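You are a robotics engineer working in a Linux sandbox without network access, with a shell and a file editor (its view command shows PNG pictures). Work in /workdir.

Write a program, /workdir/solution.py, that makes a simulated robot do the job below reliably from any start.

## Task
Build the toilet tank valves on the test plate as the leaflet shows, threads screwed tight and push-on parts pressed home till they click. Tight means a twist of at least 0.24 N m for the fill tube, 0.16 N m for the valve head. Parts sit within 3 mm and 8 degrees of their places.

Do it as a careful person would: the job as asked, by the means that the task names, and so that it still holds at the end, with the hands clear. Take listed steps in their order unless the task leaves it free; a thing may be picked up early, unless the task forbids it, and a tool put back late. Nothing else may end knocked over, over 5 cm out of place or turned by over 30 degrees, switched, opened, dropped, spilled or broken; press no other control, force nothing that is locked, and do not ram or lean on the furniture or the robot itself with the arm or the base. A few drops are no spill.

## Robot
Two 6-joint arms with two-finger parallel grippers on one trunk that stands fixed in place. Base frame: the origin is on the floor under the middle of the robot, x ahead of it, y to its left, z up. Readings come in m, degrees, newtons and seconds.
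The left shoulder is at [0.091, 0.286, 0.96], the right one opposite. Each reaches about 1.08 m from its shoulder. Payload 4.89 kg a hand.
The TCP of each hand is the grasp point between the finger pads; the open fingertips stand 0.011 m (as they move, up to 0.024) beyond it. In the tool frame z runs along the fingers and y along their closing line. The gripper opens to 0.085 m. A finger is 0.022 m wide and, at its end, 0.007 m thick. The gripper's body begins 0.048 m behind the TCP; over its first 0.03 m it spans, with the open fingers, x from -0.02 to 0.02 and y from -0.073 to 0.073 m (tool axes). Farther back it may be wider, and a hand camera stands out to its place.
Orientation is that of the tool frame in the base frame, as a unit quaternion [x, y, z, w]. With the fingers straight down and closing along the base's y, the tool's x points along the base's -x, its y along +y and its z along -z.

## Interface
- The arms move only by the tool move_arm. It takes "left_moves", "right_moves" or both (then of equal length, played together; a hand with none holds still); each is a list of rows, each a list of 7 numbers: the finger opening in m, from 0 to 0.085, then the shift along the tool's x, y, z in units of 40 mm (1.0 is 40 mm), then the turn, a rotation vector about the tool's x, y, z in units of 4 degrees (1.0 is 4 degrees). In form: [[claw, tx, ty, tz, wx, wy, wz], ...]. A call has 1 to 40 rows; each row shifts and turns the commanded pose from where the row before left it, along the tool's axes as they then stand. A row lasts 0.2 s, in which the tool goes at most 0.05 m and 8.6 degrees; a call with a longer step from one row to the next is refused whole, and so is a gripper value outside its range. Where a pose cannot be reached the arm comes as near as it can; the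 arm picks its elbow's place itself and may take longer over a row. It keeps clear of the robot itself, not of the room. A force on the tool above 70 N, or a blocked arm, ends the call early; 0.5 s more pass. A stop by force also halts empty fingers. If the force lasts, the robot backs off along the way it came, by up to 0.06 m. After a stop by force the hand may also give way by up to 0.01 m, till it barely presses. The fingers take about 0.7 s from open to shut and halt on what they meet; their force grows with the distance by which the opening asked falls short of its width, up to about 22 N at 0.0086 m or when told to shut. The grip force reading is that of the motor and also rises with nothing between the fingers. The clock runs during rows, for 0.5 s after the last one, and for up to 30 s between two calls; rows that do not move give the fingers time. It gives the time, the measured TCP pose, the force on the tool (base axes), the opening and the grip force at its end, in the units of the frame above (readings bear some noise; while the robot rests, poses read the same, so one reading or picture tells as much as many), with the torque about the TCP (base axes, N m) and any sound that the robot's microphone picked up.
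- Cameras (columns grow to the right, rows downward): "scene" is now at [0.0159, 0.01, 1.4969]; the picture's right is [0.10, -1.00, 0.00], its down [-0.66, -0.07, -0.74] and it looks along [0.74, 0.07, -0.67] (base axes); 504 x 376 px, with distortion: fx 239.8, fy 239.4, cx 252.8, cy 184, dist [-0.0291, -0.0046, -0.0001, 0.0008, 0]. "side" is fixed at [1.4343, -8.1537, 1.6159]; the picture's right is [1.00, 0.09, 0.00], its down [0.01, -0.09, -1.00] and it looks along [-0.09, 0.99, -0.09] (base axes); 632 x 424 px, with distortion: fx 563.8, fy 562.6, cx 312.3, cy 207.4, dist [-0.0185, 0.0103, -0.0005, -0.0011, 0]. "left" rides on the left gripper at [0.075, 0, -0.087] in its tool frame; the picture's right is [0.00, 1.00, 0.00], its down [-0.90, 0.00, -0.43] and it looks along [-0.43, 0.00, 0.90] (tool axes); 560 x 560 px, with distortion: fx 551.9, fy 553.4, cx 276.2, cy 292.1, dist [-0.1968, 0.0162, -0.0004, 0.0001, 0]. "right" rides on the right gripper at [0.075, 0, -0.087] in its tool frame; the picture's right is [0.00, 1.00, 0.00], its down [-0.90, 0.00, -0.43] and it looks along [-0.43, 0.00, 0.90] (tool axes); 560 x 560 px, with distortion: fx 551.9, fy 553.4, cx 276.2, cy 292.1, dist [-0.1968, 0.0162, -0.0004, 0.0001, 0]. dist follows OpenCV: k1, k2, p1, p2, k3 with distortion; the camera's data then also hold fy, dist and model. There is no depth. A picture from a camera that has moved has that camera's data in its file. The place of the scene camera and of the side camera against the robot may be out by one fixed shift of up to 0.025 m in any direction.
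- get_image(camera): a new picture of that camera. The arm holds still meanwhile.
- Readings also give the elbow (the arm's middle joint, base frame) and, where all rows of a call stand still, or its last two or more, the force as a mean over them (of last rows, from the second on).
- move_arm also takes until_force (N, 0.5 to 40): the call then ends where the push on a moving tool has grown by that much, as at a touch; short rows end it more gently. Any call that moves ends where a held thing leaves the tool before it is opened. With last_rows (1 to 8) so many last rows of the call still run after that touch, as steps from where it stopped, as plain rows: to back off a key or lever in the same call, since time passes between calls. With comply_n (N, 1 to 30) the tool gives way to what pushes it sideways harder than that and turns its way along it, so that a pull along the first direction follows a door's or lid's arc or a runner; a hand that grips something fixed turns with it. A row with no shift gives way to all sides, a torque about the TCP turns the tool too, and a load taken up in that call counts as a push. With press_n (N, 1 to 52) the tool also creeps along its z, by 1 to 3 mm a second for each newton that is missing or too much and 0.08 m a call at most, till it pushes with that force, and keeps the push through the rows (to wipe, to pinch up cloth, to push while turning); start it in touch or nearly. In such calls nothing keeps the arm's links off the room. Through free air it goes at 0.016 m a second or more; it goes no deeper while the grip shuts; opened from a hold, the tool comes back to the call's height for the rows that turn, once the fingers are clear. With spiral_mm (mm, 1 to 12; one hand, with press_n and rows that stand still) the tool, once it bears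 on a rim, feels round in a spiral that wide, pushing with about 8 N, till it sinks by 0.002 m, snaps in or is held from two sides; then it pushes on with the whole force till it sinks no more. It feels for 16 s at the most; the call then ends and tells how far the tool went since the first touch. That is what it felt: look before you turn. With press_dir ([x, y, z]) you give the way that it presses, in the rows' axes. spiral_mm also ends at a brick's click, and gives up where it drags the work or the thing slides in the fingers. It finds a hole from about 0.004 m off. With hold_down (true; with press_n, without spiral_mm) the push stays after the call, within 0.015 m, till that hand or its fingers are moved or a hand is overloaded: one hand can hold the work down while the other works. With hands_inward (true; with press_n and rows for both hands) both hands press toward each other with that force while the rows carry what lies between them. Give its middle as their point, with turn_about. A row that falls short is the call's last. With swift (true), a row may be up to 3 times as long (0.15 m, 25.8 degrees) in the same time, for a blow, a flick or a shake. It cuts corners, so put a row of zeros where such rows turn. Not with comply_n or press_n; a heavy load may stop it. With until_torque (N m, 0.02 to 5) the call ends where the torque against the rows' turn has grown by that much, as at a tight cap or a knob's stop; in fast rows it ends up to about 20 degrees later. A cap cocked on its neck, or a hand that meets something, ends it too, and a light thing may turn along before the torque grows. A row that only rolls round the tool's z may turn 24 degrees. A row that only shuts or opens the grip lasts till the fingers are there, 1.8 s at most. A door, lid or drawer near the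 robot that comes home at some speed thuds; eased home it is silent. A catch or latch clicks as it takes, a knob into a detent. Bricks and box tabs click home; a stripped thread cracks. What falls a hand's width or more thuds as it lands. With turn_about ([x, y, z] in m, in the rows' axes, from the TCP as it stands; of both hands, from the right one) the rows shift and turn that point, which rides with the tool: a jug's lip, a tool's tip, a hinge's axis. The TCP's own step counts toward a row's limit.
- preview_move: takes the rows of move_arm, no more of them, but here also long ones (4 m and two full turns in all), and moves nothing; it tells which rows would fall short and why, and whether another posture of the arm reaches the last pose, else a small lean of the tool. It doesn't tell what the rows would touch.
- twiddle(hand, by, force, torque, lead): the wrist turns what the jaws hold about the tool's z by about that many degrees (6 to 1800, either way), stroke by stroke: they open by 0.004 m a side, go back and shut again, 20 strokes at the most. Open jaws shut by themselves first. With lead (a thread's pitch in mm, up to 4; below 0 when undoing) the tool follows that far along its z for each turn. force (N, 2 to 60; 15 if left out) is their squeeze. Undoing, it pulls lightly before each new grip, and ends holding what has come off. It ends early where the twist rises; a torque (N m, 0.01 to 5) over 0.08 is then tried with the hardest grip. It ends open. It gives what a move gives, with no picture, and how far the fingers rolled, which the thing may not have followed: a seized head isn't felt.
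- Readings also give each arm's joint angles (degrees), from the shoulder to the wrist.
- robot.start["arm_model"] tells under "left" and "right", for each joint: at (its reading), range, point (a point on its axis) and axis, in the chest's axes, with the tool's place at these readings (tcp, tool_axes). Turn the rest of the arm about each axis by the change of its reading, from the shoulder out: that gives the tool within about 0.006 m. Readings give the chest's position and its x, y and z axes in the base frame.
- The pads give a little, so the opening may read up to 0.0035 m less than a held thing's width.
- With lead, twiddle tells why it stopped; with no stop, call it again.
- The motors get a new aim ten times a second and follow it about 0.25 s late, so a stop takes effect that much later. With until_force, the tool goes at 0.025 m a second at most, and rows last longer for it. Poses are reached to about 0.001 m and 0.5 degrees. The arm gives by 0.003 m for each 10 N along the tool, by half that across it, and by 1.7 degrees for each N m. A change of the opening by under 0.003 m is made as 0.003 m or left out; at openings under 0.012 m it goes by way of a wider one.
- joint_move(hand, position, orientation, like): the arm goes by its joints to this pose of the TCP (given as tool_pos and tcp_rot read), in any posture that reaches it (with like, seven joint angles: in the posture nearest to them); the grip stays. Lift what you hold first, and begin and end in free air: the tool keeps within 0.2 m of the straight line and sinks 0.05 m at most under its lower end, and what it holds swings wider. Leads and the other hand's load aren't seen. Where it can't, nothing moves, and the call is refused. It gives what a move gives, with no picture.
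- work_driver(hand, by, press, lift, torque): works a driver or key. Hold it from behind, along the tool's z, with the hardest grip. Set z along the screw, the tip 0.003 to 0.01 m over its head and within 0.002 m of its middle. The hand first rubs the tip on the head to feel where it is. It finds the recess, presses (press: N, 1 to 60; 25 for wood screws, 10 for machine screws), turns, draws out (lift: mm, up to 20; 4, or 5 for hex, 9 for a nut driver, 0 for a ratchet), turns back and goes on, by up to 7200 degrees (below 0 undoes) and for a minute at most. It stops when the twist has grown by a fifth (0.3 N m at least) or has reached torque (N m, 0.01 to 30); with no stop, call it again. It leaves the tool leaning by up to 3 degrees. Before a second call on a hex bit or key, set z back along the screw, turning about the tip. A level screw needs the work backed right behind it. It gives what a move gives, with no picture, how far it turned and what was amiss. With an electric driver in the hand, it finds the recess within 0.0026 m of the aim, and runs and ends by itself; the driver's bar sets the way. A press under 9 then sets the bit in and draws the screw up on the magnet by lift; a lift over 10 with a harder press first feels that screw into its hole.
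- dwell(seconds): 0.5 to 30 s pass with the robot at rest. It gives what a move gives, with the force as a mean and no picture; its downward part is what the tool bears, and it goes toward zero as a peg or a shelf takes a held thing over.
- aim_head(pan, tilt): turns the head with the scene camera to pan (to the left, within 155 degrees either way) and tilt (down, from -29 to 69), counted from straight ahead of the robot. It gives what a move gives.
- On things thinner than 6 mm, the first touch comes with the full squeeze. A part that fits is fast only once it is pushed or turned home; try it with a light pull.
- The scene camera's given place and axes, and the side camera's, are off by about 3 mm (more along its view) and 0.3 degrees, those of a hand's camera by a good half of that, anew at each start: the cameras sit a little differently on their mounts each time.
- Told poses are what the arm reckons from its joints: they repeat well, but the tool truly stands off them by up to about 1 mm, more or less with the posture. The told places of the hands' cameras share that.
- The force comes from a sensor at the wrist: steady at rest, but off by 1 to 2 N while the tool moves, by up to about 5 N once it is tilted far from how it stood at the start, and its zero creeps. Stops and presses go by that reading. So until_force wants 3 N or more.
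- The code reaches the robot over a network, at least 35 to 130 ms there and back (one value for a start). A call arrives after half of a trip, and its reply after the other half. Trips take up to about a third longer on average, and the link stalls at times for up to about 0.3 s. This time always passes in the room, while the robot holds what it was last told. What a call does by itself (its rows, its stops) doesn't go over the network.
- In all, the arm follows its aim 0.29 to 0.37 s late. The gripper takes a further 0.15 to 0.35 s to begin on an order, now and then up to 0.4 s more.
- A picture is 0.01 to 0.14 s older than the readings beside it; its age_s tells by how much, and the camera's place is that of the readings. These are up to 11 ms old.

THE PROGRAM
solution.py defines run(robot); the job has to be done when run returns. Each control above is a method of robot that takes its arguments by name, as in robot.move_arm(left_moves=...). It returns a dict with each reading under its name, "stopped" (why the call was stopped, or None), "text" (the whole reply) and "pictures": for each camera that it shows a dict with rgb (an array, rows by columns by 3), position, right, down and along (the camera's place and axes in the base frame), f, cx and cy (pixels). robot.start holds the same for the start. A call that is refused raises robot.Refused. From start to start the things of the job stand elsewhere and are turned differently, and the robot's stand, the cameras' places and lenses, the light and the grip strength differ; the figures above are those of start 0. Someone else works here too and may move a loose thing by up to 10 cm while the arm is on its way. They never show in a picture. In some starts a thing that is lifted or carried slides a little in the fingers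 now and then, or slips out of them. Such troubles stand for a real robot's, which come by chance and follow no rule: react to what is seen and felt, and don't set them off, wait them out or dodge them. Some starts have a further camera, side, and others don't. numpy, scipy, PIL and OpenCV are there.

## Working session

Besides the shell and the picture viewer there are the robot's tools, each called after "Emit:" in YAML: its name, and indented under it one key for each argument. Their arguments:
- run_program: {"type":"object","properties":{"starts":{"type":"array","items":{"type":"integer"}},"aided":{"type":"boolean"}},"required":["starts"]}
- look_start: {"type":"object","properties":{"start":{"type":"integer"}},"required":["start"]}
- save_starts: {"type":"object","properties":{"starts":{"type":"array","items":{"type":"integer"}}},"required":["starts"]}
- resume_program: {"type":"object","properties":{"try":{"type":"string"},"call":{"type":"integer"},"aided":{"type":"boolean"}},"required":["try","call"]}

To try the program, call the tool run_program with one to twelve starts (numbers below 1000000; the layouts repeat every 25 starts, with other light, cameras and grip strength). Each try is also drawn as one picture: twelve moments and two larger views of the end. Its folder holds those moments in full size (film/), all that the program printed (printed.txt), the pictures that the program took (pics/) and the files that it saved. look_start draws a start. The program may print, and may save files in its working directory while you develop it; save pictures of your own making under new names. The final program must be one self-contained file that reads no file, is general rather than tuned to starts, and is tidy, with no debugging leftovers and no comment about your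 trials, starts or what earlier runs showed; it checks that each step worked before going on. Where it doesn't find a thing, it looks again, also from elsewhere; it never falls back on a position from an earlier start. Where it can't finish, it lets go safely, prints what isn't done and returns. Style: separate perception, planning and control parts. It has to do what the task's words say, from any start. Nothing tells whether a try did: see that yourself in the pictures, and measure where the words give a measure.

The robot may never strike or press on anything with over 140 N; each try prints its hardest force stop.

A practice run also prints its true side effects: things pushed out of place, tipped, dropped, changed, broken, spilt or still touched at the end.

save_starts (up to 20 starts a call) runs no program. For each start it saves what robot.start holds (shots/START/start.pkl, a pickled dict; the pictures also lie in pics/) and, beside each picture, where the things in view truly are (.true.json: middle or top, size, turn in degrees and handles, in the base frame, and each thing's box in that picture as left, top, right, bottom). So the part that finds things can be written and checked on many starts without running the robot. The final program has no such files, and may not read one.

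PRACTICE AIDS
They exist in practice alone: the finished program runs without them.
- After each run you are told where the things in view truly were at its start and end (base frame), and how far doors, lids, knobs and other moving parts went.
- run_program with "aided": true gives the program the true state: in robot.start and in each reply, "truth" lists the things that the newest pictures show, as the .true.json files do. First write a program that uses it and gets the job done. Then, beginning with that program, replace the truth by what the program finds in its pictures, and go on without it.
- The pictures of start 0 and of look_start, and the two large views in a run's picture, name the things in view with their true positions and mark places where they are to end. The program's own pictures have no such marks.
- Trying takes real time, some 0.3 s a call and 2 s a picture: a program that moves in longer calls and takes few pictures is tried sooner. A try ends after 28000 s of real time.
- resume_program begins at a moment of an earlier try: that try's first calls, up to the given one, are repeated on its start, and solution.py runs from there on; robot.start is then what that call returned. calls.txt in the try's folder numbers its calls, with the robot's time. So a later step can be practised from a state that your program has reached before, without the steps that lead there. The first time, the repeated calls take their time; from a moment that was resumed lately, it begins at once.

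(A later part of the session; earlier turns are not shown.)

Emit:
run_program:
  starts: [8,12,14,15,17,18,20,21,22,23,24]
  aided: true

```text
start 8: the program ran to its end; ended at 827 s after 293 calls; force stops 0; side effects: none; picture: runs/019_start8/film.png
truly, at the start (base frame, m): shank gasket middle [0.781, 0.301, 0.745], turned 12.0 degrees; float cup middle [0.645, -0.006, 0.764], turned 53.0 degrees; valve seal middle [0.72, 0.237, 0.746], turned 151.0 degrees; flush seal middle [0.677, -0.237, 0.745], turned 95.0 degrees; flush canister middle [0.945, -0.031, 0.782], turned 143.0 degrees; fill tube middle [0.88, 0.15, 0.756], turned 160.0 degrees; valve head middle [0.708, 0.32, 0.753], turned -88.0 degrees; valve cap middle [0.696, 0.462, 0.751], turned 104.0 degrees; guide post middle [0.87, 0.3, 0.81], turned -90.0 degrees; stop knob middle [0.794, -0.237, 0.749], turned 23.0 degrees; overflow tube middle [0.87, 0.23, 0.808], turned -90.0 degrees
truly, at the end (base frame, m): shank gasket middle [0.821, 0.075, 0.771], turned -7.0 degrees; float cup middle [0.821, 0.074, 0.812], turned 51.0 degrees; valve seal middle [0.82, 0.074, 0.927], turned 139.0 degrees; flush seal middle [0.819, -0.036, 0.777], turned 114.0 degrees; flush canister middle [0.82, -0.035, 0.825], turned 137.0 degrees; fill tube middle [0.82, 0.075, 0.843], turned 24.0 degrees; valve head middle [0.82, 0.075, 0.912], turned -108.0 degrees; valve cap middle [0.82, 0.075, 0.928], turned 69.0 degrees; guide post middle [0.82, -0.035, 0.835], turned -97.0 degrees; stop knob middle [0.82, -0.035, 0.895], turned 35.0 degrees; overflow tube middle [0.82, -0.12, 0.832], turned -115.0 degrees
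#293 END 827s

start 12: the program ran to its end; ended at 808 s after 278 calls; force stops 0; side effects: none; picture: runs/019_start12/film.png
truly, at the start (base frame, m): shank gasket middle [0.949, 0.099, 0.745], turned 80.0 degrees; float cup middle [0.792, 0.276, 0.764], turned 150.0 degrees; valve seal middle [0.964, 0.434, 0.746], turned 114.0 degrees; flush seal middle [0.677, -0.144, 0.745], turned 175.0 degrees; flush canister middle [0.865, -0.326, 0.782], turned -176.0 degrees; fill tube middle [0.67, 0.277, 0.756], turned -137.0 degrees; valve head middle [0.728, 0.167, 0.753], turned 86.0 degrees; valve cap middle [0.725, 0.402, 0.751], turned -124.0 degrees; guide post middle [0.87, 0.3, 0.81], turned -90.0 degrees; stop knob middle [0.759, -0.335, 0.749], turned 67.0 degrees; overflow tube middle [0.87, 0.23, 0.808], turned -90.0 degrees
truly, at the end (base frame, m): shank gasket middle [0.82, 0.075, 0.771], turned 73.0 degrees; float cup middle [0.821, 0.075, 0.812], turned 130.0 degrees; valve seal middle [0.82, 0.076, 0.927], turned 92.0 degrees; flush seal middle [0.82, -0.035, 0.777], turned -174.0 degrees; flush canister middle [0.82, -0.035, 0.825], turned -159.0 degrees; fill tube middle [0.82, 0.075, 0.843], turned 149.0 degrees; valve head middle [0.82, 0.075, 0.912], turned 84.0 degrees; valve cap middle [0.82, 0.075, 0.928], turned -155.0 degrees; guide post middle [0.82, -0.035, 0.835], turned -138.0 degrees; stop knob middle [0.82, -0.035, 0.895], turned 91.0 degrees; overflow tube middle [0.82, -0.12, 0.832], turned -114.0 degrees
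#130 valve seal: it is no longer where it was
#278 END 808s

start 14: the program ran to its end; ended at 822 s after 282 calls; force stops 0; side effects: none; picture: runs/019_start14/film.png
truly, at the start (base frame, m): shank gasket middle [0.664, -0.024, 0.745], turned 120.0 degrees; float cup middle [0.941, 0.086, 0.764], turned 157.0 degrees; valve seal middle [0.717, -0.123, 0.746], turned -124.0 degrees; flush seal middle [0.672, -0.336, 0.745], turned 130.0 degrees; flush canister middle [0.935, -0.412, 0.782], turned 81.0 degrees; fill tube middle [0.654, 0.179, 0.756], turned 101.0 degrees; valve head middle [0.776, 0.17, 0.753], turned 131.0 degrees; valve cap middle [0.781, 0.3, 0.751], turned 48.0 degrees; guide post middle [0.87, 0.25, 0.81], turned -90.0 degrees; stop knob middle [0.844, -0.302, 0.749], turned -31.0 degrees; overflow tube middle [0.87, 0.18, 0.808], turned -90.0 degrees
truly, at the end (base frame, m): shank gasket middle [0.821, 0.024, 0.771], turned 131.0 degrees; float cup middle [0.82, 0.024, 0.812], turned 104.0 degrees; flush seal middle [0.82, -0.086, 0.777], turned 165.0 degrees; flush canister middle [0.82, -0.085, 0.825], turned 100.0 degrees; fill tube middle [0.82, 0.025, 0.843], turned 148.0 degrees; valve head middle [0.82, 0.025, 0.912], turned 129.0 degrees; valve cap middle [0.82, 0.025, 0.928], turned 30.0 degrees; guide post middle [0.82, -0.085, 0.835], turned -114.0 degrees; stop knob middle [0.82, -0.085, 0.895], turned -17.0 degrees; overflow tube middle [0.82, -0.17, 0.832], turned -115.0 degrees
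#254 PUSH from top stop knob
#282 END 822s

start 15: the program ran to its end; ended at 858 s after 310 calls; force stops 0; side effects: none; picture: runs/019_start15/film.png
truly, at the start (base frame, m): shank gasket middle [0.952, -0.063, 0.745], turned 63.0 degrees; float cup middle [0.678, 0.178, 0.764], turned -166.0 degrees; valve seal middle [0.933, 0.065, 0.746], turned -60.0 degrees; flush seal middle [0.706, -0.25, 0.745], turned -139.0 degrees; flush canister middle [0.915, -0.307, 0.782], turned -1.0 degrees; fill tube middle [0.716, 0.393, 0.756], turned -149.0 degrees; valve head middle [0.816, 0.41, 0.753], turned 4.0 degrees; valve cap middle [0.761, 0.262, 0.751], turned -6.0 degrees; guide post middle [0.87, 0.25, 0.81], turned -90.0 degrees; stop knob middle [0.781, -0.332, 0.749], turned 110.0 degrees; overflow tube middle [0.87, 0.18, 0.808], turned -90.0 degrees
truly, at the end (base frame, m): shank gasket middle [0.82, 0.026, 0.771], turned 74.0 degrees; float cup middle [0.82, 0.024, 0.812], turned -177.0 degrees; flush seal middle [0.82, -0.085, 0.777], turned -123.0 degrees; flush canister middle [0.821, -0.085, 0.825], turned 11.0 degrees; fill tube middle [0.82, 0.025, 0.843], turned 49.0 degrees; valve head middle [0.82, 0.025, 0.912], turned -24.0 degrees; valve cap middle [0.82, 0.025, 0.928], turned -23.0 degrees; guide post middle [0.82, -0.085, 0.835], turned -108.0 degrees; stop knob middle [0.82, -0.085, 0.895], turned 128.0 degrees; overflow tube middle [0.82, -0.17, 0.832], turned -114.0 degrees
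#37 shank gasket: it is no longer where it was
#62 shank gasket: it does not go onto its seat
#310 END 858s

start 17: the program ran to its end; ended at 791 s after 274 calls; force stops 0; side effects: none; picture: runs/019_start17/film.png
truly, at the start (base frame, m): shank gasket middle [0.736, -0.159, 0.745], turned -157.0 degrees; float cup middle [0.674, 0.042, 0.764], turned -144.0 degrees; valve seal middle [0.683, 0.233, 0.746], turned 69.0 degrees; flush seal middle [0.831, -0.345, 0.745], turned 18.0 degrees; flush canister middle [0.93, -0.251, 0.782], turned 34.0 degrees; fill tube middle [0.861, 0.389, 0.756], turned 82.0 degrees; valve head middle [0.64, 0.375, 0.753], turned -95.0 degrees; valve cap middle [0.661, 0.132, 0.751], turned 33.0 degrees; guide post middle [0.87, 0.25, 0.81], turned -90.0 degrees; stop knob middle [0.635, -0.359, 0.749], turned 47.0 degrees; overflow tube middle [0.87, 0.18, 0.808], turned -90.0 degrees
truly, at the end (base frame, m): shank gasket middle [0.82, 0.026, 0.771], turned 147.0 degrees; float cup middle [0.821, 0.025, 0.812], turned -149.0 degrees; flush seal middle [0.819, -0.086, 0.777], turned 43.0 degrees; flush canister middle [0.82, -0.086, 0.825], turned 46.0 degrees; fill tube middle [0.82, 0.025, 0.843], turned 117.0 degrees; valve head middle [0.82, 0.025, 0.912], turned -116.0 degrees; valve cap middle [0.82, 0.025, 0.928], turned 27.0 degrees; guide post middle [0.82, -0.085, 0.835], turned -102.0 degrees; stop knob middle [0.82, -0.085, 0.895], turned 65.0 degrees; overflow tube middle [0.82, -0.17, 0.832], turned -114.0 degrees
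#274 END 791s

start 18: the program ran to its end; ended at 840 s after 290 calls; force stops 0; side effects: none; picture: runs/019_start18/film.png
truly, at the start (base frame, m): shank gasket middle [0.759, 0.123, 0.745], turned -111.0 degrees; float cup middle [0.93, -0.089, 0.764], turned -18.0 degrees; valve seal middle [0.687, 0.117, 0.746], turned 145.0 degrees; flush seal middle [0.729, -0.455, 0.745], turned -5.0 degrees; flush canister middle [0.934, -0.204, 0.782], turned -27.0 degrees; fill tube middle [0.898, 0.005, 0.756], turned -97.0 degrees; valve head middle [0.761, 0.327, 0.753], turned 17.0 degrees; valve cap middle [0.688, -0.12, 0.751], turned 87.0 degrees; guide post middle [0.87, 0.15, 0.81], turned -90.0 degrees; stop knob middle [0.645, -0.255, 0.749], turned 159.0 degrees; overflow tube middle [0.87, 0.08, 0.808], turned -90.0 degrees
truly, at the end (base frame, m): shank gasket middle [0.82, -0.074, 0.771], turned -125.0 degrees; float cup middle [0.821, -0.074, 0.812], turned 25.0 degrees; flush seal middle [0.82, -0.184, 0.777], turned 25.0 degrees; flush canister middle [0.82, -0.184, 0.825], turned -33.0 degrees; fill tube middle [0.82, -0.075, 0.843], turned 84.0 degrees; valve head middle [0.82, -0.075, 0.912], turned -12.0 degrees; valve cap middle [0.82, -0.075, 0.928], turned 93.0 degrees; guide post middle [0.82, -0.185, 0.835], turned -107.0 degrees
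#66 fill tube: it left the fingers
#290 END 840s

start 20: the program ran to its end; ended at 856 s after 290 calls; force stops 0; side effects: none; picture: runs/019_start20/film.png
truly, at the start (base frame, m): shank gasket middle [0.692, -0.184, 0.745], turned 121.0 degrees; float cup middle [0.775, 0.25, 0.764], turned -41.0 degrees; valve seal middle [0.646, 0.103, 0.746], turned 11.0 degrees; flush seal middle [0.71, -0.012, 0.745], turned -52.0 degrees; flush canister middle [0.641, -0.53, 0.782], turned 74.0 degrees; fill tube middle [0.959, 0.069, 0.756], turned -57.0 degrees; valve head middle [0.74, 0.139, 0.753], turned 153.0 degrees; valve cap middle [0.806, 0.345, 0.751], turned 83.0 degrees; guide post middle [0.87, 0.2, 0.81], turned -90.0 degrees; stop knob middle [0.822, -0.485, 0.749], turned 150.0 degrees; overflow tube middle [0.87, 0.13, 0.808], turned -90.0 degrees
truly, at the end (base frame, m): shank gasket middle [0.82, -0.026, 0.771], turned 136.0 degrees; float cup middle [0.82, -0.024, 0.812], turned -63.0 degrees; valve seal middle [0.82, -0.025, 0.927], turned -1.0 degrees; flush seal middle [0.82, -0.135, 0.777], turned -52.0 degrees; flush canister middle [0.82, -0.134, 0.825], turned 110.0 degrees; fill tube middle [0.82, -0.025, 0.843], turned -73.0 degrees; valve head middle [0.82, -0.025, 0.912], turned 143.0 degrees; valve cap middle [0.82, -0.025, 0.928], turned 54.0 degrees; guide post middle [0.82, -0.135, 0.835], turned -118.0 degrees; stop knob middle [0.82, -0.135, 0.895], turned 179.0 degrees; overflow tube middle [0.82, -0.22, 0.832], turned -114.0 degrees
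#290 END 856s

start 21: the program ran to its end; ended at 846 s after 292 calls; force stops 0; side effects: none; picture: runs/019_start21/film.png
truly, at the start (base frame, m): shank gasket middle [0.765, 0.043, 0.745], turned -76.0 degrees; float cup middle [0.673, 0.25, 0.764], turned 10.0 degrees; valve seal middle [0.869, 0.39, 0.746], turned 42.0 degrees; flush seal middle [0.772, -0.327, 0.745], turned 135.0 degrees; flush canister middle [1.018, -0.361, 0.782], turned 112.0 degrees; fill tube middle [0.865, 0.113, 0.756], turned -7.0 degrees; valve head middle [0.804, 0.29, 0.753], turned -29.0 degrees; valve cap middle [0.639, -0.076, 0.751], turned -57.0 degrees; guide post middle [0.92, 0.25, 0.81], turned -90.0 degrees; stop knob middle [0.711, -0.086, 0.749], turned -130.0 degrees; overflow tube middle [0.92, 0.18, 0.808], turned -90.0 degrees
truly, at the end (base frame, m): shank gasket middle [0.87, 0.025, 0.771], turned -87.0 degrees; float cup middle [0.87, 0.026, 0.812], turned -4.0 degrees; flush seal middle [0.869, -0.085, 0.777], turned 166.0 degrees; flush canister middle [0.87, -0.085, 0.825], turned 132.0 degrees; fill tube middle [0.87, 0.025, 0.843], turned -103.0 degrees; valve head middle [0.87, 0.025, 0.912], turned -42.0 degrees; valve cap middle [0.87, 0.025, 0.928], turned -48.0 degrees; guide post middle [0.87, -0.085, 0.835], turned -82.0 degrees; stop knob middle [0.87, -0.085, 0.895], turned -136.0 degrees; overflow tube middle [0.87, -0.17, 0.832], turned -126.0 degrees
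#292 END 846s

start 22: the program ran to its end; ended at 817 s after 277 calls; force stops 0; side effects: none; picture: runs/019_start22/film.png
truly, at the start (base frame, m): shank gasket middle [0.638, -0.057, 0.745], turned -84.0 degrees; float cup middle [1.036, 0.177, 0.764], turned -174.0 degrees; valve seal middle [0.633, 0.006, 0.746], turned -34.0 degrees; flush seal middle [0.728, -0.071, 0.745], turned 100.0 degrees; flush canister middle [0.84, -0.308, 0.782], turned 34.0 degrees; fill tube middle [0.73, 0.337, 0.756], turned -148.0 degrees; valve head middle [0.716, 0.111, 0.753], turned 148.0 degrees; valve cap middle [0.716, 0.211, 0.751], turned 15.0 degrees; guide post middle [0.87, 0.25, 0.81], turned -90.0 degrees; stop knob middle [0.918, -0.138, 0.749], turned 144.0 degrees; overflow tube middle [0.87, 0.18, 0.808], turned -90.0 degrees
truly, at the end (base frame, m): float cup middle [0.819, 0.025, 0.812], turned -145.0 degrees; flush seal middle [0.82, -0.085, 0.777], turned 114.0 degrees; flush canister middle [0.821, -0.085, 0.825], turned 45.0 degrees; fill tube middle [0.82, 0.025, 0.843], turned 148.0 degrees; valve head middle [0.82, 0.025, 0.912], turned 148.0 degrees; valve cap middle [0.82, 0.025, 0.928], turned 3.0 degrees; guide post middle [0.82, -0.085, 0.835], turned -108.0 degrees; stop knob middle [0.82, -0.085, 0.895], turned 144.0 degrees; overflow tube middle [0.82, -0.17, 0.832], turned -115.0 degrees
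#277 END 816s

start 23: the program ran to its end; ended at 881 s after 325 calls; force stops 0; side effects: none; picture: runs/019_start23/film.png
truly, at the start (base frame, m): shank gasket middle [0.952, -0.067, 0.745], turned 0.0 degrees; float cup middle [0.7, -0.242, 0.764], turned -159.0 degrees; valve seal middle [0.729, 0.193, 0.746], turned 111.0 degrees; flush seal middle [0.683, -0.454, 0.745], turned -166.0 degrees; flush canister middle [0.804, -0.418, 0.782], turned -90.0 degrees; fill tube middle [0.683, 0.069, 0.756], turned -101.0 degrees; valve head middle [0.766, 0.032, 0.753], turned 99.0 degrees; valve cap middle [0.664, -0.058, 0.751], turned 145.0 degrees; guide post middle [0.87, 0.15, 0.81], turned -90.0 degrees; stop knob middle [0.681, -0.381, 0.749], turned 91.0 degrees; overflow tube middle [0.87, 0.08, 0.808], turned -90.0 degrees
truly, at the end (base frame, m): shank gasket middle [0.82, -0.075, 0.771], turned 0.0 degrees; float cup middle [0.82, -0.075, 0.812], turned -131.0 degrees; valve seal middle [0.82, -0.075, 0.927], turned 94.0 degrees; flush seal middle [0.82, -0.185, 0.777], turned -112.0 degrees; flush canister middle [0.821, -0.185, 0.825], turned -72.0 degrees; fill tube middle [0.82, -0.075, 0.843], turned 146.0 degrees; valve head middle [0.82, -0.075, 0.912], turned 138.0 degrees; valve cap middle [0.82, -0.075, 0.928], turned 145.0 degrees; guide post middle [0.82, -0.185, 0.835], turned -120.0 degrees; stop knob middle [0.82, -0.185, 0.895], turned 131.0 degrees; overflow tube middle [0.82, -0.27, 0.832], turned -114.0 degrees
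#46 shank gasket: it left the fingers
#114 float cup: it left the fingers
#277 stop knob: it left the fingers
#325 END 881s

start 24: the program ran to its end; ended at 874 s after 295 calls; force stops 0; side effects: none; picture: runs/019_start24/film.png
truly, at the start (base frame, m): shank gasket middle [0.865, 0.024, 0.745], turned 37.0 degrees; float cup middle [0.762, 0.28, 0.764], turned -116.0 degrees; valve seal middle [0.737, -0.12, 0.746], turned -57.0 degrees; flush seal middle [0.833, -0.519, 0.745], turned 132.0 degrees; flush canister middle [0.63, -0.24, 0.782], turned -159.0 degrees; fill tube middle [0.962, 0.031, 0.756], turned -66.0 degrees; valve head middle [0.695, -0.01, 0.753], turned -25.0 degrees; valve cap middle [0.652, 0.126, 0.751], turned 27.0 degrees; guide post middle [0.87, 0.15, 0.81], turned -90.0 degrees; stop knob middle [0.701, -0.373, 0.749], turned 154.0 degrees; overflow tube middle [0.87, 0.08, 0.808], turned -90.0 degrees
truly, at the end (base frame, m): shank gasket middle [0.82, -0.075, 0.771], turned -36.0 degrees; float cup middle [0.819, -0.075, 0.812], turned -143.0 degrees; valve seal middle [0.82, -0.076, 0.927], turned -39.0 degrees; flush seal middle [0.819, -0.186, 0.777], turned 174.0 degrees; flush canister middle [0.82, -0.185, 0.825], turned -159.0 degrees; fill tube middle [0.82, -0.075, 0.843], turned -71.0 degrees; valve head middle [0.82, -0.075, 0.912], turned -28.0 degrees; valve cap middle [0.82, -0.075, 0.928], turned 10.0 degrees; guide post middle [0.82, -0.185, 0.835], turned -120.0 degrees; stop knob middle [0.82, -0.185, 0.895], turned 167.0 degrees; overflow tube middle [0.82, -0.27, 0.832], turned -115.0 degrees
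#295 END 874s
```

```bash
cd /workdir; sed -n 8,50p runs/019_start15/log.txt | cut -c1-200; grep -n -B3 -A8 "left the fingers" runs/019_start23/log.txt runs/019_start18/log.txt | cut -d: -f2- | sed 's/^runs[^ ]*txt-//' | cut -c1-200; tail -22 runs/019_start18/log.txt | cut -c1-160
```

```text
chart leaflet [244. -68. -26.] rack False
== find shank gasket #32
 locate 0.97 1 (array([132.2,   6.7, -26. ]), array([  0.,   0., 100.])) err [ 1.1 -0.2  0.1] tilt 0
 found 1 views score 0.97 [132.2   6.7 -26. ] [  0.   0. 100.] err [ 1.1 -0.2  0.1] tilt 0
 take right tilt 13 h 3 x 4 d 0 open 57 spot None cost 0.6
  #36 118s r 5 {'until_force': 8} [0.9514, -0.0634, 0.7897] F [0.2, -0.1, 0.2] Tz 0.02 w 0.0571 0.1  
shank gasket: it is no longer where it was
== find shank gasket #39
 locate 0.96 1 (array([139.6, -83.7, -26. ]), array([  0.,  -0., 100.])) err [1.5 0.4 0.1] tilt 0
 locate 0.96 2 (array([139.3, -83.8, -26. ]), array([  0.,   0., 100.])) err [1.2 0.2 0.1] tilt 0
 found 2 views score 0.96 [139.3 -83.8 -26. ] [  0.   0. 100.] err [1.2 0.2 0.1] tilt 0
 take right tilt 8 h 3 x 2 d 0 open 57 spot None cost 0.4
  #45 135s r 5 {'until_force': 8} [0.9596, -0.1536, 0.7893] F [0.1, -0.1, -0.3] Tz 0.02 w 0.0571 0.0  
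  #48 139s r 6 {'until_force': 6} [0.9597, -0.1538, 0.7657] F [0.1, -0.3, -0.1] Tz 0.01 w 0.0571 0.1  
  #50 143s r 7 {'until_force': 12} [0.9596, -0.1538, 0.7951] F [-0.3, 0.5, -1.0] Tz -0.03 w 0.0367 14.9  
 held 0.54 moved [ 0.1 -0.   0.1] 0.1 err [ 1.2  0.3 -0.2] tilt 0
  #53 149s r 3 {'until_force': 8} [0.8207, 0.0248, 0.8326] F [0.1, 0.0, 0.5] Tz 0.01 w 0.0367 15.4  
 held 0.46 moved [-0.  0.  0.] 0.0 err [ 1.4  0.1 -0.7] tilt 0
  #56 153s r 18 {'until_force': 4} [0.8206, 0.0253, 0.8203] F [0.0, -0.1, 0.5] Tz 0.01 w 0.0367 15.6 row 8 (right hand): FORCE 
SPIRAL shank gasket [ 0.3  0.6 27.9]
  #57 158s r 5 {'press_n': 8, 'spiral_mm': 5} [0.8202, 0.0243, 0.8204] F [-1.5, 0.1, 0.6] Tz 0.02 w 0.0367 14.6 row 5 (right hand): it sank and bears again, or is held from two sides ['the right tool 
  #58 160s r 16 {'until_force': 4} [0.8203, 0.0247, 0.8203] F [-0.2, 0.1, 0.5] Tz 0.01 w 0.0367 15.1 row 4 (right hand): FORCE 
SPIRAL shank gasket [ 0.1  0.2 27.9]
  #59 166s r 5 {'press_n': 8, 'spiral_mm': 5} [0.8203, 0.0243, 0.8201] F [0.0, 1.0, 0.1] Tz 0.0 w 0.0367 14.4 row 5 (right hand): it sank and bears again, or is held from two sides ['the right tool we
  #60 167s r 16 {'until_force': 4} [0.8204, 0.0244, 0.82] F [0.2, 0.2, 0.3] Tz -0.01 w 0.0367 15.3 row 3 (right hand): FORCE 
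SPIRAL shank gasket [ 0.4  0.2 27.6]
  #61 173s r 5 {'press_n': 8, 'spiral_mm': 5} [0.8199, 0.0237, 0.8203] F [0.1, 1.1, -0.8] Tz 0.01 w 0.0367 14.8 row 5 (right hand): it sank and bears again, or is held from two sides ['the right tool 
  #62 175s r 16 {'until_force': 4} [0.8199, 0.0239, 0.8202] F [0.3, 0.5, -0.6] Tz 0.0 w 0.0367 15.2 row 4 (right hand): FORCE 
shank gasket: it does not go onto its seat
  #65 183s r 5 {'until_force': 8} [0.6401, -0.1495, 0.7915] F [0.1, -0.3, -0.3] Tz 0.02 w 0.0367 15.1  
 held 0.50 moved [-0.1 -0.  -0. ] 0.0 err [ 0.9  0.6 -0.8] tilt 0
  #67 186s r 13 {'until_force': 4} [0.6406, -0.1505, 0.7659] F [0.6, 0.0, -0.4] Tz -0.01 w 0.0367 15.1 row 10 (right hand): FORCE 
== find shank gasket #69
 locate 0.97 1 (array([-180. ,  -80.4,  -26. ]), array([  0.,   0., 100.])) err [1.  0.7 0.1] tilt 0
 locate 0.97 2 (array([-180. ,  -80.4,  -26. ]), array([  0.,   0., 100.])) err [0.9 0.7 0.1] tilt 0
 found 2 views score 0.97 [-180.   -80.4  -26. ] [  0.   0. 100.] err [0.9 0.7 0.1] tilt 0
 take left tilt 0 h 2 x 0 d 0 open 57 spot None cost 0.0
  #76 213s l 5 {'until_force': 8} [0.6391, -0.1512, 0.7878] F [-0.4, -0.1, 0.8] Tz -0.01 w 0.0571 0.0  
  #79 216s l 6 {'until_force': 6} [0.6392, -0.1512, 0.7624] F [-0.5, -0.4, 1.0] Tz 0.0 w 0.0571 0.0  
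  #81 220s l 7 {'until_force': 12} [0.639, -0.151, 0.792] F [-0.6, -0.5, 0.2] Tz -0.02 w 0.036 15.0  
 held 0.66 moved [ 0.1 -0.1  0.1] 0.0 err [1.5 0.9 0.1] tilt 0
  #84 227s l 3 {'until_force': 8} [0.8191, 0.0242, 0.8288] F [-0.4, -0.1, 0.4] Tz 0.0 w 0.036 14.7  
 held 0.57 moved [0.1 0.  0.1] 0.0 err [ 1.5  0.  -0.2] tilt 0
 8} [0.9515, -0.0666, 0.7896] F [-0.4, -0.8, -0.3] Tz 0.03 w 0.0574 0.1  
 6} [0.9513, -0.0667, 0.7662] F [0.1, -0.6, -0.1] Tz 0.02 w 0.0574 0.1  
 12} [0.9514, -0.0668, 0.7964] F [0.1, -0.6, -1.0] Tz 0.0 w 0.0399 0.3  
20:shank gasket: it left the fingers
21-== find shank gasket #48
22- seated 0.21 [-0.2 -0.  15.3] err [-129.8   -8.6   41. ] tilt 0
23- locate 0.92 1 (array([131.2, 103.4, -26. ]), array([  0.,  -0., 100.])) err [ 1.6 -0.2 -0.3] tilt 0
24- locate 0.79 2 (array([131.1, 103.3, -26. ]), array([ -0.,  -0., 100.])) err [ 1.5 -0.3 -0.3] tilt 0
25- found 2 views score 0.79 [131.1 103.3 -26. ] [ -0.  -0. 100.] err [ 1.5 -0.3 -0.3] tilt 0
26- take right tilt 13 h 3 x 4 d 0 open 57 spot None cost 0.5
 8} [0.9514, -0.0669, 0.7894] F [0.0, -0.6, -0.7] Tz 0.02 w 0.0574 0.0  
 6} [0.9515, -0.0668, 0.7659] F [-0.2, -0.6, -0.4] Tz 0.02 w 0.0574 0.1  
--
 12} [0.6968, -0.2385, 0.8108] F [-0.4, 0.1, 0.8] Tz 0.04 w 0.0562 23.9  
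65- held 0.96 moved [-0.2  0.3  0.1] 0.1 err [-0.  -1.  -0.1] tilt 0
 the held thing left the tool ['heard: thud']
67:float cup: it left the fingers
68-== find float cup #116
69- locate 0.94 1 (array([-92.1, -93.4, -26. ]), array([ -0.,  -0., 100.])) err [1.2 0.  0.1] tilt 0
70- locate 0.85 2 (array([-92.3, -93.6, -26. ]), array([ -0.,  -0., 100.])) err [ 1.  -0.1  0.1] tilt 0
71- found 2 views score 0.84 [-92.3 -93.6 -26. ] [ -0.  -0. 100.] err [ 1.  -0.1  0.1] tilt 0
72- take right tilt 45 h 36 x 0 d 12 open 72 spot None cost 0.8
 8} [0.7233, -0.2634, 0.8276] F [-0.6, -3.6, -0.4] Tz 0.39 w 0.0718 0.1  
 6} [0.7237, -0.2637, 0.7822] F [-1.1, -3.9, -0.4] Tz 0.45 w 0.0718 0.0  
 12} [0.7235, -0.2637, 0.8121] F [-0.6, -4.0, -0.9] Tz 0.42 w 0.0574 23.4  
--
 12} [0.6823, -0.3808, 0.7952] F [0.1, 0.1, -0.6] Tz -0.02 w 0.0277 23.6  
174- held 0.95 moved [0.2 0.  0.2] 0.0 err [ 1.   0.1 -1. ] tilt 0
 the held thing left the tool ['heard: thud']
176:stop knob: it left the fingers
177-== find stop knob #279
178- locate 1.00 1 (array([-111.3, -312.3,  -26. ]), array([ -0.,   0., 100.])) err [ 0.9 -0.8  0.1] tilt 0
179- locate 0.95 2 (array([-111.4, -312.2,  -26. ]), array([ -0.,   0., 100.])) err [ 0.8 -0.7  0.1] tilt 0
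180- found 2 views score 0.95 [-111.4 -312.2  -26. ] [ -0.   0. 100.] err [ 0.8 -0.7  0.1] tilt 0
181- take right tilt 0 h 2 x 0 d 0 open 44 spot None cost 0.0
 8} [0.7093, -0.4816, 0.7984] F [0.4, 0.3, 0.1] Tz -0.01 w 0.0441 0.1  
 6} [0.7099, -0.4815, 0.7649] F [0.4, 0.3, -0.3] Tz -0.01 w 0.0441 0.0  
 12} [0.7097, -0.4816, 0.7952] F [0.2, 0.3, -0.3] Tz -0.04 w 0.0277 24.0  
--
 12} [0.9183, -0.0027, 0.8029] F [0.1, -0.6, -1.2] Tz 0.04 w 0.0263 24.1  
34- held 0.59 moved [ 0.5 -0.1  0.2] 0.0 err [ 0.7 -0.3  1.2] tilt 93
 the held thing left the tool ['heard: thud']
36:fill tube: it left the fingers
37-== find fill tube #68
38- locate 0.73 1 (array([ -19.3, -410.2,   -5.3]), array([-99.6,  -5.6,  -6.6])) err [-0.3  0.7  0.5] tilt 93
39- locate 0.74 2 (array([ -19.6, -410.1,   -5.6]), array([-99.7,  -5.4,  -4.9])) err [-0.5  1.   1.4] tilt 93
40- found 2 views score 0.73 [ -19.6 -410.1   -5.6] [-99.7  -5.4  -4.9] err [-0.5  1.   1.4] tilt 93
41- take right tilt 40 h 100 x 0 d 6 open 43 spot None cost 1.2
 8} [0.6873, -0.585, 0.8189] F [1.5, -0.5, -2.7] Tz 0.09 w 0.0433 0.1  
 6} [0.6864, -0.5843, 0.7666] F [1.9, -0.9, -2.5] Tz 0.15 w 0.0433 0.1  
 12} [0.6865, -0.5839, 0.7967] F [1.7, -0.6, -3.0] Tz 0.11 w 0.0263 23.7  
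 held 1.00 moved [0.3 0.  0.2] 0.0 err [-0.8  0.1  0. ] tilt 0
  #261 788s r 2 {'until_force': 8} [0.8207, -0.1839, 0.933] F [0.7, -0.1, 0.1] Tz -0.01 w 0.0278 23.8  
 held 0.96 moved [ 0.2 -0.   0.2] 0.0 err [-0.8  0.  -0.5] tilt 0
  #264 792s r 14 {'until_force': 4} [0.8203, -0.1842, 0.9118] F [0.7, -0.4, 0.6] Tz -0.02 w 0.0278 23.5 row 12 (right hand): FORCE 
 inserted [-0.1 -0.   1.1]
  #265 794s r 5 {'press_n': 15} [0.8207, -0.1843, 0.9113] F [-1.6, -1.0, 14.3] Tz -0.01 w 0.0278 23.7  
  #266 796s r 5 {'press_n': 21} [0.8209, -0.1847, 0.9067] F [-1.1, -0.7, 18.7] Tz 0.0 w 0.0274 23.7  ['heard: snap']
 seated 0.83 [ 0.1  0.1 -0. ] err [-0.   0.8 -0.8] tilt 0
== find overflow tube #270
 locate 0.88 1 (array([ 50. , 249.3, -18. ]), array([ -0.,  -0., 100.])) err [-0.4  0.1  0.3] tilt 0
 found 1 views score 0.88 [ 50.  249.3 -18. ] [ -0.  -0. 100.] err [-0.4  0.1  0.3] tilt 0
 take right tilt 20 h 105 x 0 d 12 open 43 spot None cost 0.3
  #276 811s r 10 {'until_force': 6} [0.8661, 0.078, 0.8641] F [1.7, -1.4, -1.6] Tz 0.11 w 0.0437 0.1  
  #278 814s r 7 {'until_force': 12} [0.8662, 0.0779, 0.8945] F [1.2, -1.3, -2.0] Tz 0.09 w 0.0278 23.7  
 held 0.94 moved [0.2 0.1 0.4] 0.1 err [-0.4 -0.5 -0. ] tilt 0
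  #281 824s r 3 {'until_force': 8} [0.8156, -0.2694, 0.9143] F [0.8, -0.9, -0.9] Tz 0.08 w 0.0278 23.6  
 held 0.77 moved [-0.2 -0.   0. ] 0.0 err [-0.4  0.6 -0.2] tilt 0
  #284 828s r 15 {'until_force': 4} [0.8162, -0.2696, 0.8899] F [1.5, -1.9, -0.8] Tz 0.08 w 0.0278 23.4 row 12 (right hand): FORCE 
 inserted [-0.1 -0.3  1.1]
  #285 830s r 5 {'press_n': 15} [0.8162, -0.2697, 0.8887] F [-0.7, -4.0, 14.7] Tz 0.11 w 0.0274 23.7  ['heard: snap']
 seated 0.94 [ 0.1 -0.2 -0.7] err [ 0.2  0.5 -0.4] tilt 0
END 840s
```

View /workdir/runs/019_start18/film.png

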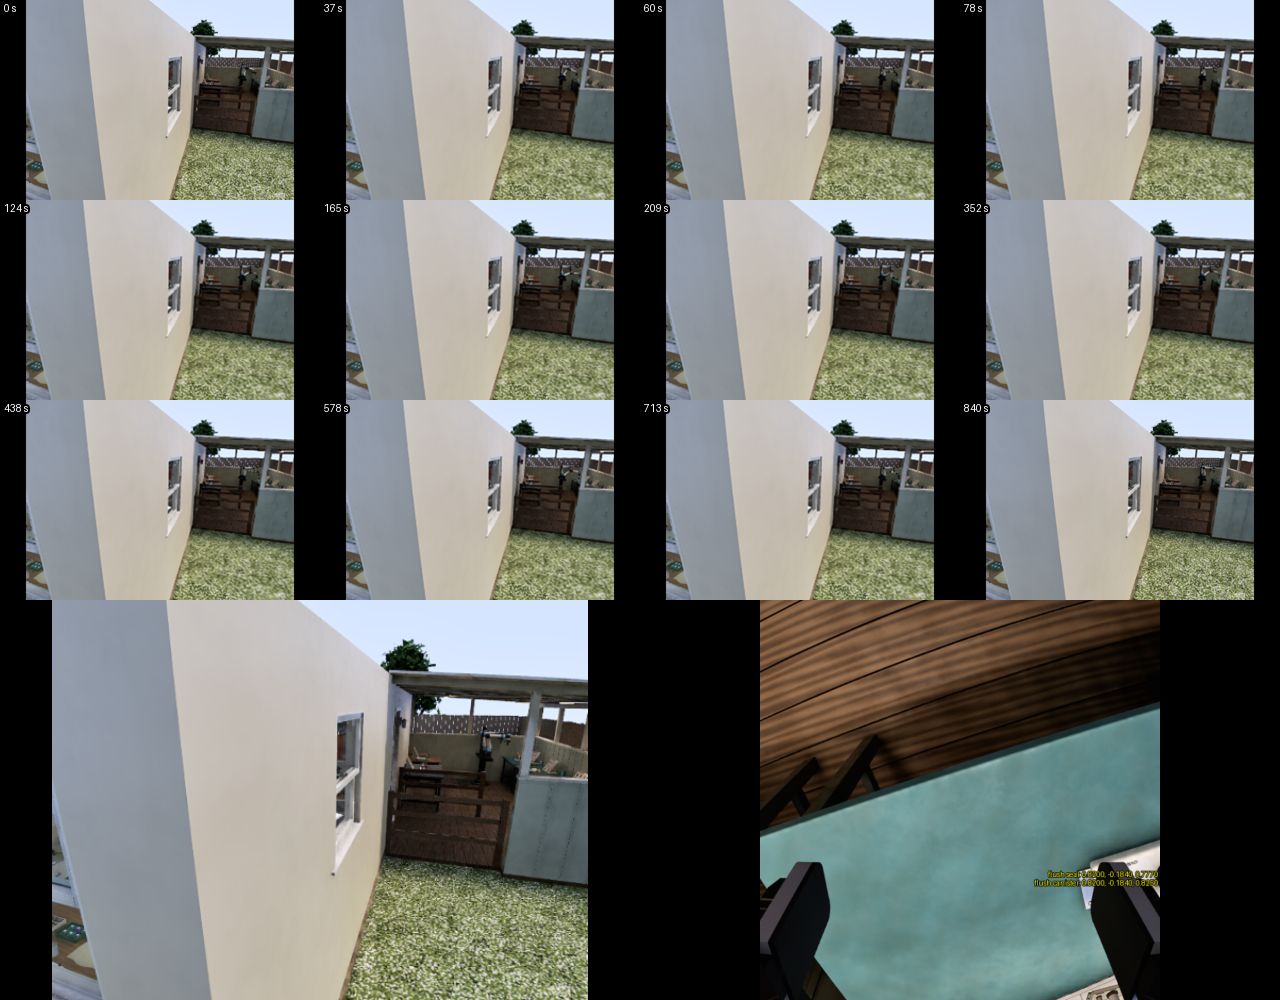

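```bash
cd /workdir; grep -c SPIRAL runs/01[689]*/log.txt | tr '\n' ' '; echo; grep -h SPIRAL runs/01[689]*/log.txt | awk '{print $2,$3}' | sort | uniq -c; for r in runs/019*; do echo $r $(awk '/== find shank/{p=1} /== find fill/{p=0} p' $r/log.txt | grep "take\|inserted\|SPIRAL\|until_force': 12" | sed 's/spot.*//; s/.*until_force.*w \(0.0[0-9]* [0-9.]*\).*/w \1/' | tr '\n' '|'); done; sed -n 22,24p runs/019_start15/log.txt | cut -c150-600
```

```text
runs/016_start1/log.txt:2 runs/016_start10/log.txt:4 runs/016_start16/log.txt:3 runs/016_start2/log.txt:0 runs/016_start5/log.txt:4 runs/016_start7/log.txt:1 runs/016_start8/log.txt:0 runs/016_start9/log.txt:2 runs/018_start12/log.txt:2 runs/018_start13/log.txt:3 runs/018_start14/log.txt:0 runs/018_start8/log.txt:0 runs/019_start12/log.txt:3 runs/019_start14/log.txt:3 runs/019_start15/log.txt:6 runs/019_start17/log.txt:2 runs/019_start18/log.txt:3 runs/019_start20/log.txt:2 runs/019_start21/log.txt:3 runs/019_start22/log.txt:3 runs/019_start23/log.txt:2 runs/019_start24/log.txt:4 runs/019_start8/log.txt:2 
     13 fill tube
      3 float cup
      2 flush canister
      5 guide post
      1 overflow tube
     21 shank gasket
      4 stop knob
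      4 valve cap
      1 valve head
runs/019_start12 take left tilt 13 h 3 x 4 d 0 open 57 |w 0.0361 14.4|SPIRAL shank gasket [-0.3 0.5 30.2]| inserted [-0.5 -1.4 -0.4]|
runs/019_start14 take left tilt 0 h 2 x 0 d 0 open 57 |w 0.0371 13.3|SPIRAL shank gasket [-0.8 0.4 29.8]| inserted [ 2.5 1.1 -0.7]|
runs/019_start15 take right tilt 13 h 3 x 4 d 0 open 57 | take right tilt 8 h 3 x 2 d 0 open 57 |w 0.0367 14.9|SPIRAL shank gasket [ 0.3 0.6 27.9]|SPIRAL shank gasket [ 0.1 0.2 27.9]|SPIRAL shank gasket [ 0.4 0.2 27.6]| take left tilt 0 h 2 x 0 d 0 open 57 |w 0.036 15.0|SPIRAL shank gasket [ 0.6 0. 28. ]| inserted [-0.2 1. -0.9]|
runs/019_start17 take right tilt 0 h 2 x 0 d 0 open 57 |w 0.0371 14.1|SPIRAL shank gasket [ 0.5 -0.5 26. ]| inserted [ 0.8 0. -2.5]|
runs/019_start18 take right tilt 0 h 2 x 0 d 0 open 57 |w 0.0381 10.0|SPIRAL shank gasket [ 0.6 -0.2 28. ]| inserted [ 0.2 -0. -0.9]|
runs/019_start20 take right tilt 0 h 2 x 0 d 0 open 57 |w 0.0368 13.1|SPIRAL shank gasket [-0.2 0.2 27.8]| inserted [ 0.2 -0.3 -1.1]|
runs/019_start21 take left tilt 0 h 2 x 0 d 0 open 57 |w 0.0375 12.4|SPIRAL shank gasket [ 0.8 -0.3 28. ]| inserted [-0. -0.6 -0.8]|
runs/019_start22 take left tilt 0 h 2 x 0 d 0 open 57 |w 0.0365 14.5|SPIRAL shank gasket [-0.4 -0. 29.6]| inserted [ 1.6 1.8 -1.4]|
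runs/019_start23 take right tilt 13 h 3 x 4 d 0 open 57 |w 0.0399 0.3| take right tilt 13 h 3 x 4 d 0 open 57 |w 0.038 11.2|SPIRAL shank gasket [-0. 0.4 27.6]| inserted [-0.5 0.2 -0.2]|
runs/019_start24 take right tilt 27 h 4 x 6 d 0 open 57 |w 0.0372 13.2|SPIRAL shank gasket [-0.6 0.4 29.1]| inserted [-0.3 0.3 0.3]|
runs/019_start8 take left tilt 0 h 2 x 0 d 0 open 57 |w 0.0372 13.4|SPIRAL shank gasket [-0.2 -0.6 29.7]| inserted [ 0.4 1.6 -1.2]|
```

```bash
cd /workdir; for r in runs/01[56]*; do echo $r $(awk '/== find shank/{p=1} /== find fill/{p=0} p' $r/log.txt | grep "take\|inserted\|SPIRAL\|until_force': 12" | sed 's/spot.*//; s/.*until_force.*w \(0.0[0-9]* [0-9.]*\).*/w \1/' | tr '\n' '|'); done; grep -h -A1 "SPIRAL shank" runs/019*/log.txt | grep spiral_mm | sed 's/.*Tz//' | cut -c1-330 | head -8; grep -n "part.soft" runs/016_start1/solution.py
```

```text
runs/015_start0 take left Grasp(tilt=0, height=np.float64(0.0015), across=np.float64(0.0), depth=0.0, cost=0.0) final True cost 0.1| take right Grasp(tilt=13, height=np.float64(0.0030971524858414414), across=np.float64(0.0039000000000000003), depth=0.0, cost=0.43333333333333335) final True cost 0.5| inserted [-0.4 0.1 -0.4]|
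runs/015_start11 take right Grasp(tilt=0, height=np.float64(0.0015), across=np.float64(0.0), depth=0.0, cost=0.0) final True cost 0.1| take right Grasp(tilt=0, height=np.float64(0.0015), across=np.float64(0.0), depth=0.0, cost=0.0) final True cost 0.1| inserted [ 0.1 -0.2 -0.1]|
runs/015_start16 take left Grasp(tilt=0, height=np.float64(0.0015), across=np.float64(0.0), depth=0.0, cost=0.0) final True cost 0.0|SPIRAL shank gasket [-0.3 0.2 28.4]| inserted [ 0.8 1. -2. ]|
runs/015_start19 take right Grasp(tilt=0, height=np.float64(0.0015), across=np.float64(0.0), depth=0.0, cost=0.0) final True cost 0.0| inserted [ 0.8 -0.1 -0.6]|
runs/015_start3 take left Grasp(tilt=0, height=np.float64(0.0015), across=np.float64(0.0), depth=0.0, cost=0.0) final True cost 0.0| inserted [ 0.1 -0.2 -0.1]|
runs/015_start4 take left Grasp(tilt=0, height=np.float64(0.0015), across=np.float64(0.0), depth=0.0, cost=0.0) final True cost 0.1| inserted [-0.1 0. -0.5]|
runs/015_start7 take left Grasp(tilt=0, height=np.float64(0.0015), across=np.float64(0.0), depth=0.0, cost=0.0) final True cost 0.0|SPIRAL shank gasket [ 0.3 -0.6 27.8]| inserted [ 0.2 -1.1 -1.2]|
runs/015_start8 take left Grasp(tilt=0, height=np.float64(0.0015), across=np.float64(0.0), depth=0.0, cost=0.0) final True cost 0.0|SPIRAL shank gasket [ 0.4 0.8 27.3]| inserted [ 0.8 2.3 -1.6]|
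runs/016_start1 take left tilt 0 h 2 x 0 d 0 open 57 |w 0.038 11.0|SPIRAL shank gasket [-0.4 0.7 26.3]| inserted [-0.7 1.1 -0.5]|
runs/016_start10 take left tilt 0 h 2 x 0 d 0 open 57 |w 0.0384 10.4|SPIRAL shank gasket [ 0.2 -0.5 28.1]| inserted [ 0.6 -0.2 -0.8]|
runs/016_start16 take left tilt 0 h 2 x 0 d 0 open 57 |w 0.0381 8.3|SPIRAL shank gasket [ 0.7 0.5 28.2]| inserted [ 0.2 1.1 -2.4]|
runs/016_start2 take right tilt 0 h 2 x 0 d 0 open 57 |w 0.0381 10.0| inserted [ 0.4 0.5 -0.3]|
runs/016_start5 take left tilt 0 h 2 x 0 d 0 open 57 |w 0.038 10.9|SPIRAL shank gasket [ 0.2 -0.1 28. ]| inserted [-0.5 0.4 -0.7]|
runs/016_start7 take left tilt 0 h 2 x 0 d 0 open 57 |w 0.0383 10.7| inserted [-0.3 -0.4 -0.5]|
runs/016_start8
runs/016_start9 take right tilt 0 h 2 x 0 d 0 open 57 |w 0.0384 9.2| inserted [ 0.4 0.2 -0.5]|
 0.01 w 0.0407 40.8 row 5 (left hand): it sank and bears again, or is held from two sides ['the left tool went since the first touch: [-0.0005, -0.0015, -0.0303]']
 0.01 w 0.0408 25.7 row 5 (left hand): it sank and bears again, or is held from two sides ['the left tool went since the first touch: [0.0025, 0.0009, -0.0297]']
 0.02 w 0.0367 14.6 row 5 (right hand): it sank and bears again, or is held from two sides ['the right tool went since the first touch: [-0.0004, -0.0008, 0.0002]']
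 0.0 w 0.0367 14.4 row 5 (right hand): it sank and bears again, or is held from two sides ['the right tool went since the first touch: [0.0, -0.0004, -0.0001]']
 0.01 w 0.0367 14.8 row 5 (right hand): it sank and bears again, or is held from two sides ['the right tool went since the first touch: [-0.0006, -0.0009, 0.0001]']
 0.0 w 0.0408 44.9 row 5 (left hand): it sank and bears again, or is held from two sides ['the left tool went since the first touch: [-0.0006, 0.0008, -0.0287]']
 -0.05 w 0.042 29.1  ['the right tool went since the first touch: [-0.0003, 0.0008, -0.001]']
 0.01 w 0.0414 24.1 row 5 (right hand): it sank and bears again, or is held from two sides ['the right tool went since the first touch: [-0.0008, 0.0004, -0.0287]']
852:        give = 0.03 if part.soft else 1e-6
1664:        hand.grip(part.width - 0.006 if part.soft else 0.0)
```

```bash
cd /workdir; grep -n "NOTICE" runs/01[689]*/log.txt | cut -c1-230; grep -A12 "^DROP" runs/018_start13/log.txt | grep "DROP\|found" | cut -c1-150; sed -n 18,40p runs/018_start8/log.txt | cut -c1-170; grep leaflet runs/018_start12/log.txt
```

```text
runs/016_start5/log.txt:62:NOTICE overflow tube [262.9 623.5 -18. ] [ 51.3 249.7 -18. ] err [211.2 374.6   2.6] tilt 0
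runs/016_start5/log.txt:79:NOTICE overflow tube [ 47.  249.4 -18. ] [262.9 623.5 -18. ] err [-3.4 -0.3  2.6] tilt 0
runs/018_start8/log.txt:22:NOTICE fill tube [130.8 167.7  -6.3] [122.7 145.7  -6.2] err [ 0.4 -2.1 -3.3] tilt 93
runs/018_start8/log.txt:43:NOTICE fill tube [ 17.1 207.8  -6.2] [130.8 167.7  -6.3] err [14.  -5.9 -1.5] tilt 93
runs/018_start8/log.txt:45:NOTICE fill tube [130.  168.4  -6.1] [ 17.1 207.8  -6.2] err [-0.6 -2.  -1.9] tilt 93
runs/018_start8/log.txt:65:NOTICE guide post [ 58.3 254.1 -18. ] [ 50.8 318.9 -18. ] err [  9.1 -67.   -1.6] tilt 0
runs/018_start8/log.txt:78:NOTICE guide post [ 48.8 319.7 -18. ] [ 58.3 254.1 -18. ] err [-0.5 -1.4 -1.6] tilt 0
runs/018_start8/log.txt:90:NOTICE guide post [ 41.3 246.7 -18. ] [ 48.8 319.7 -18. ] err [ -7.9 -74.4  -1.6] tilt 0
runs/018_start8/log.txt:95:NOTICE guide post [ 49.1 319.8 -18. ] [ 41.3 246.7 -18. ] err [-0.2 -1.3 -1.6] tilt 0
DROP shank gasket 3 13 [-96.6 214.6  51.3]
 found 2 views score 0.94 [-96.3 213.9 -26. ] [  0.   0. 100.] err [ 1.  -0.3 -0.1] tilt 0
DROP fill tube 22 34 [-17.2 121.3  75.3]
 found 3 views score 0.74 [115.4 325.4  -7.7] [ 72.3 -68.9  -4.4] err [ 1.8 -1.8 -0.3] tilt 93
DROP float cup 19 21 [ -0.1  94.5 188.3]
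 found 2 views score 0.92 [-0.4 95.  21.6] [  0.2   0.5 100. ] err [ 0.7 -0.3 -0.1] tilt 0
 found 1 views score 0.83 [-94.9 456.8 -26. ] [ -0.  -0. 100.] err [ 0.9 -1.4 -0.9] tilt 0
DROP valve head 17 29 [ -8.9 324.  220.8]
 found 2 views score 0.77 [ -8.3 353.1 -26. ] [ -0.  -0. 100.] err [ 1.3 -1.3 -0.9] tilt 0
DROP valve seal 12 20 [153.8  31.3 207.4]
 found 2 views score 0.94 [152.2  32.7 -26. ] [  0.   0. 100.] err [ 0.1 -1.1  0.3] tilt 0
DROP valve cap 11 22 [-91.  309.5 203.5]
 found 2 views score 0.99 [-88.7 311.4 -26. ] [  0.   0. 100.] err [ 0.8 -0.8  0.8] tilt 0
DROP flush seal 5 13 [-108.3 -175.4   44.1]
 found 2 views score 0.92 [-108.5 -175.7  -26. ] [  0.   0. 100.] err [ 0.9 -0.8 -0.5] tilt 0
DROP guide post 9 34 [ 48.7 319.  176.2]
 found 2 views score 0.43 [ 37.9 259.4 -18. ] [ -0.  -0. 100.] err [-216.7 -186.1   61.5] tilt 92
 found 2 views score 0.60 [297.8 401.1 -15.8] [-76.6  64.2  -2.2] err [-4.3 -4.9  0.1] tilt 92
DROP flush canister 24 27 [  6.2 -38.2 164.8]
 found 2 views score 0.82 [114.2   6.4   2.3] [   1.7 -100.     0.6] err [ 0.8 -0.9  0.8] tilt 90
DROP stop knob 7 15 [ -99.4 -102.4  128.2]
 found 2 views score 1.00 [ -99.5 -102.8  -26. ] [ -0.  -0. 100.] err [ 0.1 -1.   0.3] tilt 0
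DROP overflow tube 29 30 [   1.1 -100.    52.4]
 found 2 views score 0.78 [  0.1 -99.7   6.1] [  0.5  -0.2 100. ] err [ 1.  -0.2 -0.6] tilt 0
DROP shank gasket 11 17 [ -1.1 174.4  84.3]
shank gasket: (staged drop)
== find shank gasket #52
 seated 0.18 [-0.2  0.5 -3. ] err [-38.3 -65.7   8.8] tilt 133
NOTICE fill tube [130.8 167.7  -6.3] [122.7 145.7  -6.2] err [ 0.4 -2.1 -3.3] tilt 93
 locate 0.74 1 (array([-12.6, 144.7,  -5.7]), array([ 0.3, 99. , 14.2])) err [-50.7 -11.8   2.1] tilt 133
 locate 0.40 2 (array([ 42.3, 206. ,  -4.8]), array([-30.7, -95.1,   2.1])) err [ 2.7 40.4  2.5] tilt 133
 locate 0.48 3 (array([ 74.3, 263.6,  -5.4]), array([-100. ,    2. ,    0.7])) err [ 31.4 102.7   1.8] tilt 133
 found 3 views score 0.47 [ 74.3 263.6  -5.4] [-100.     2.     0.7] err [ 31.4 102.7   1.8] tilt 133
shank gasket: no hand has room to take it
== find shank gasket #62
 locate 0.28 1 (array([-19.7, 155.1, -16.7]), array([  -0.,    0., -100.])) err [-57.9  -6.1 -14.2] tilt 133
 locate 0.37 1 (array([ 43.6, 145.7, -26. ]), array([  0.,   0., 100.])) err [  5.4 -15.4 -14.2] tilt 133
 locate 0.43 2 (array([ 0.8,  4.9, 10.5]), array([ -1.8,  -8.6, -99.6])) err [ -37.3 -156.7   13. ] tilt 133
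 found 2 views score 0.40 [ 0.8  4.9 10.5] [ -1.8  -8.6 -99.6] err [ -37.3 -156.7   13. ] tilt 133
shank gasket: no hand has room to take it
== find shank gasket #70
 locate 0.28 1 (array([ -0.4, -96.2,  -0. ]), array([ -0.,  -0., 100.])) err [ -38.3 -257.3   11.8] tilt 133
 locate 0.24 1 (array([  -4.6, -101.6,    0. ]), array([ -0.,  -0., 100.])) err [ -42.5 -262.7   11.8] tilt 133
 seated 0.16 [ 0.2 -0.1 24.5] err [-37.9 -66.2  36.3] tilt 133
 locate 0.75 1 (array([-23.4, 165.1,  -5.2]), array([ -0.4, -99.9,   3.3])) err [-61.5  -0.7   2.1] tilt 133
 locate 0.37 2 (array([ 50.4, 257.4, -16.7]), array([  -0.,    0., -100.])) err [ 12.2  96.4 -14.2] tilt 133
  #82 253s l 3 {'until_force': 8} [0.8261, 0.312, 0.8894] F [-0.3, -0.1, 1.2] Tz 0.04 w 0.0853 0.0  
chart leaflet [178.  36. -26.] rack False
```

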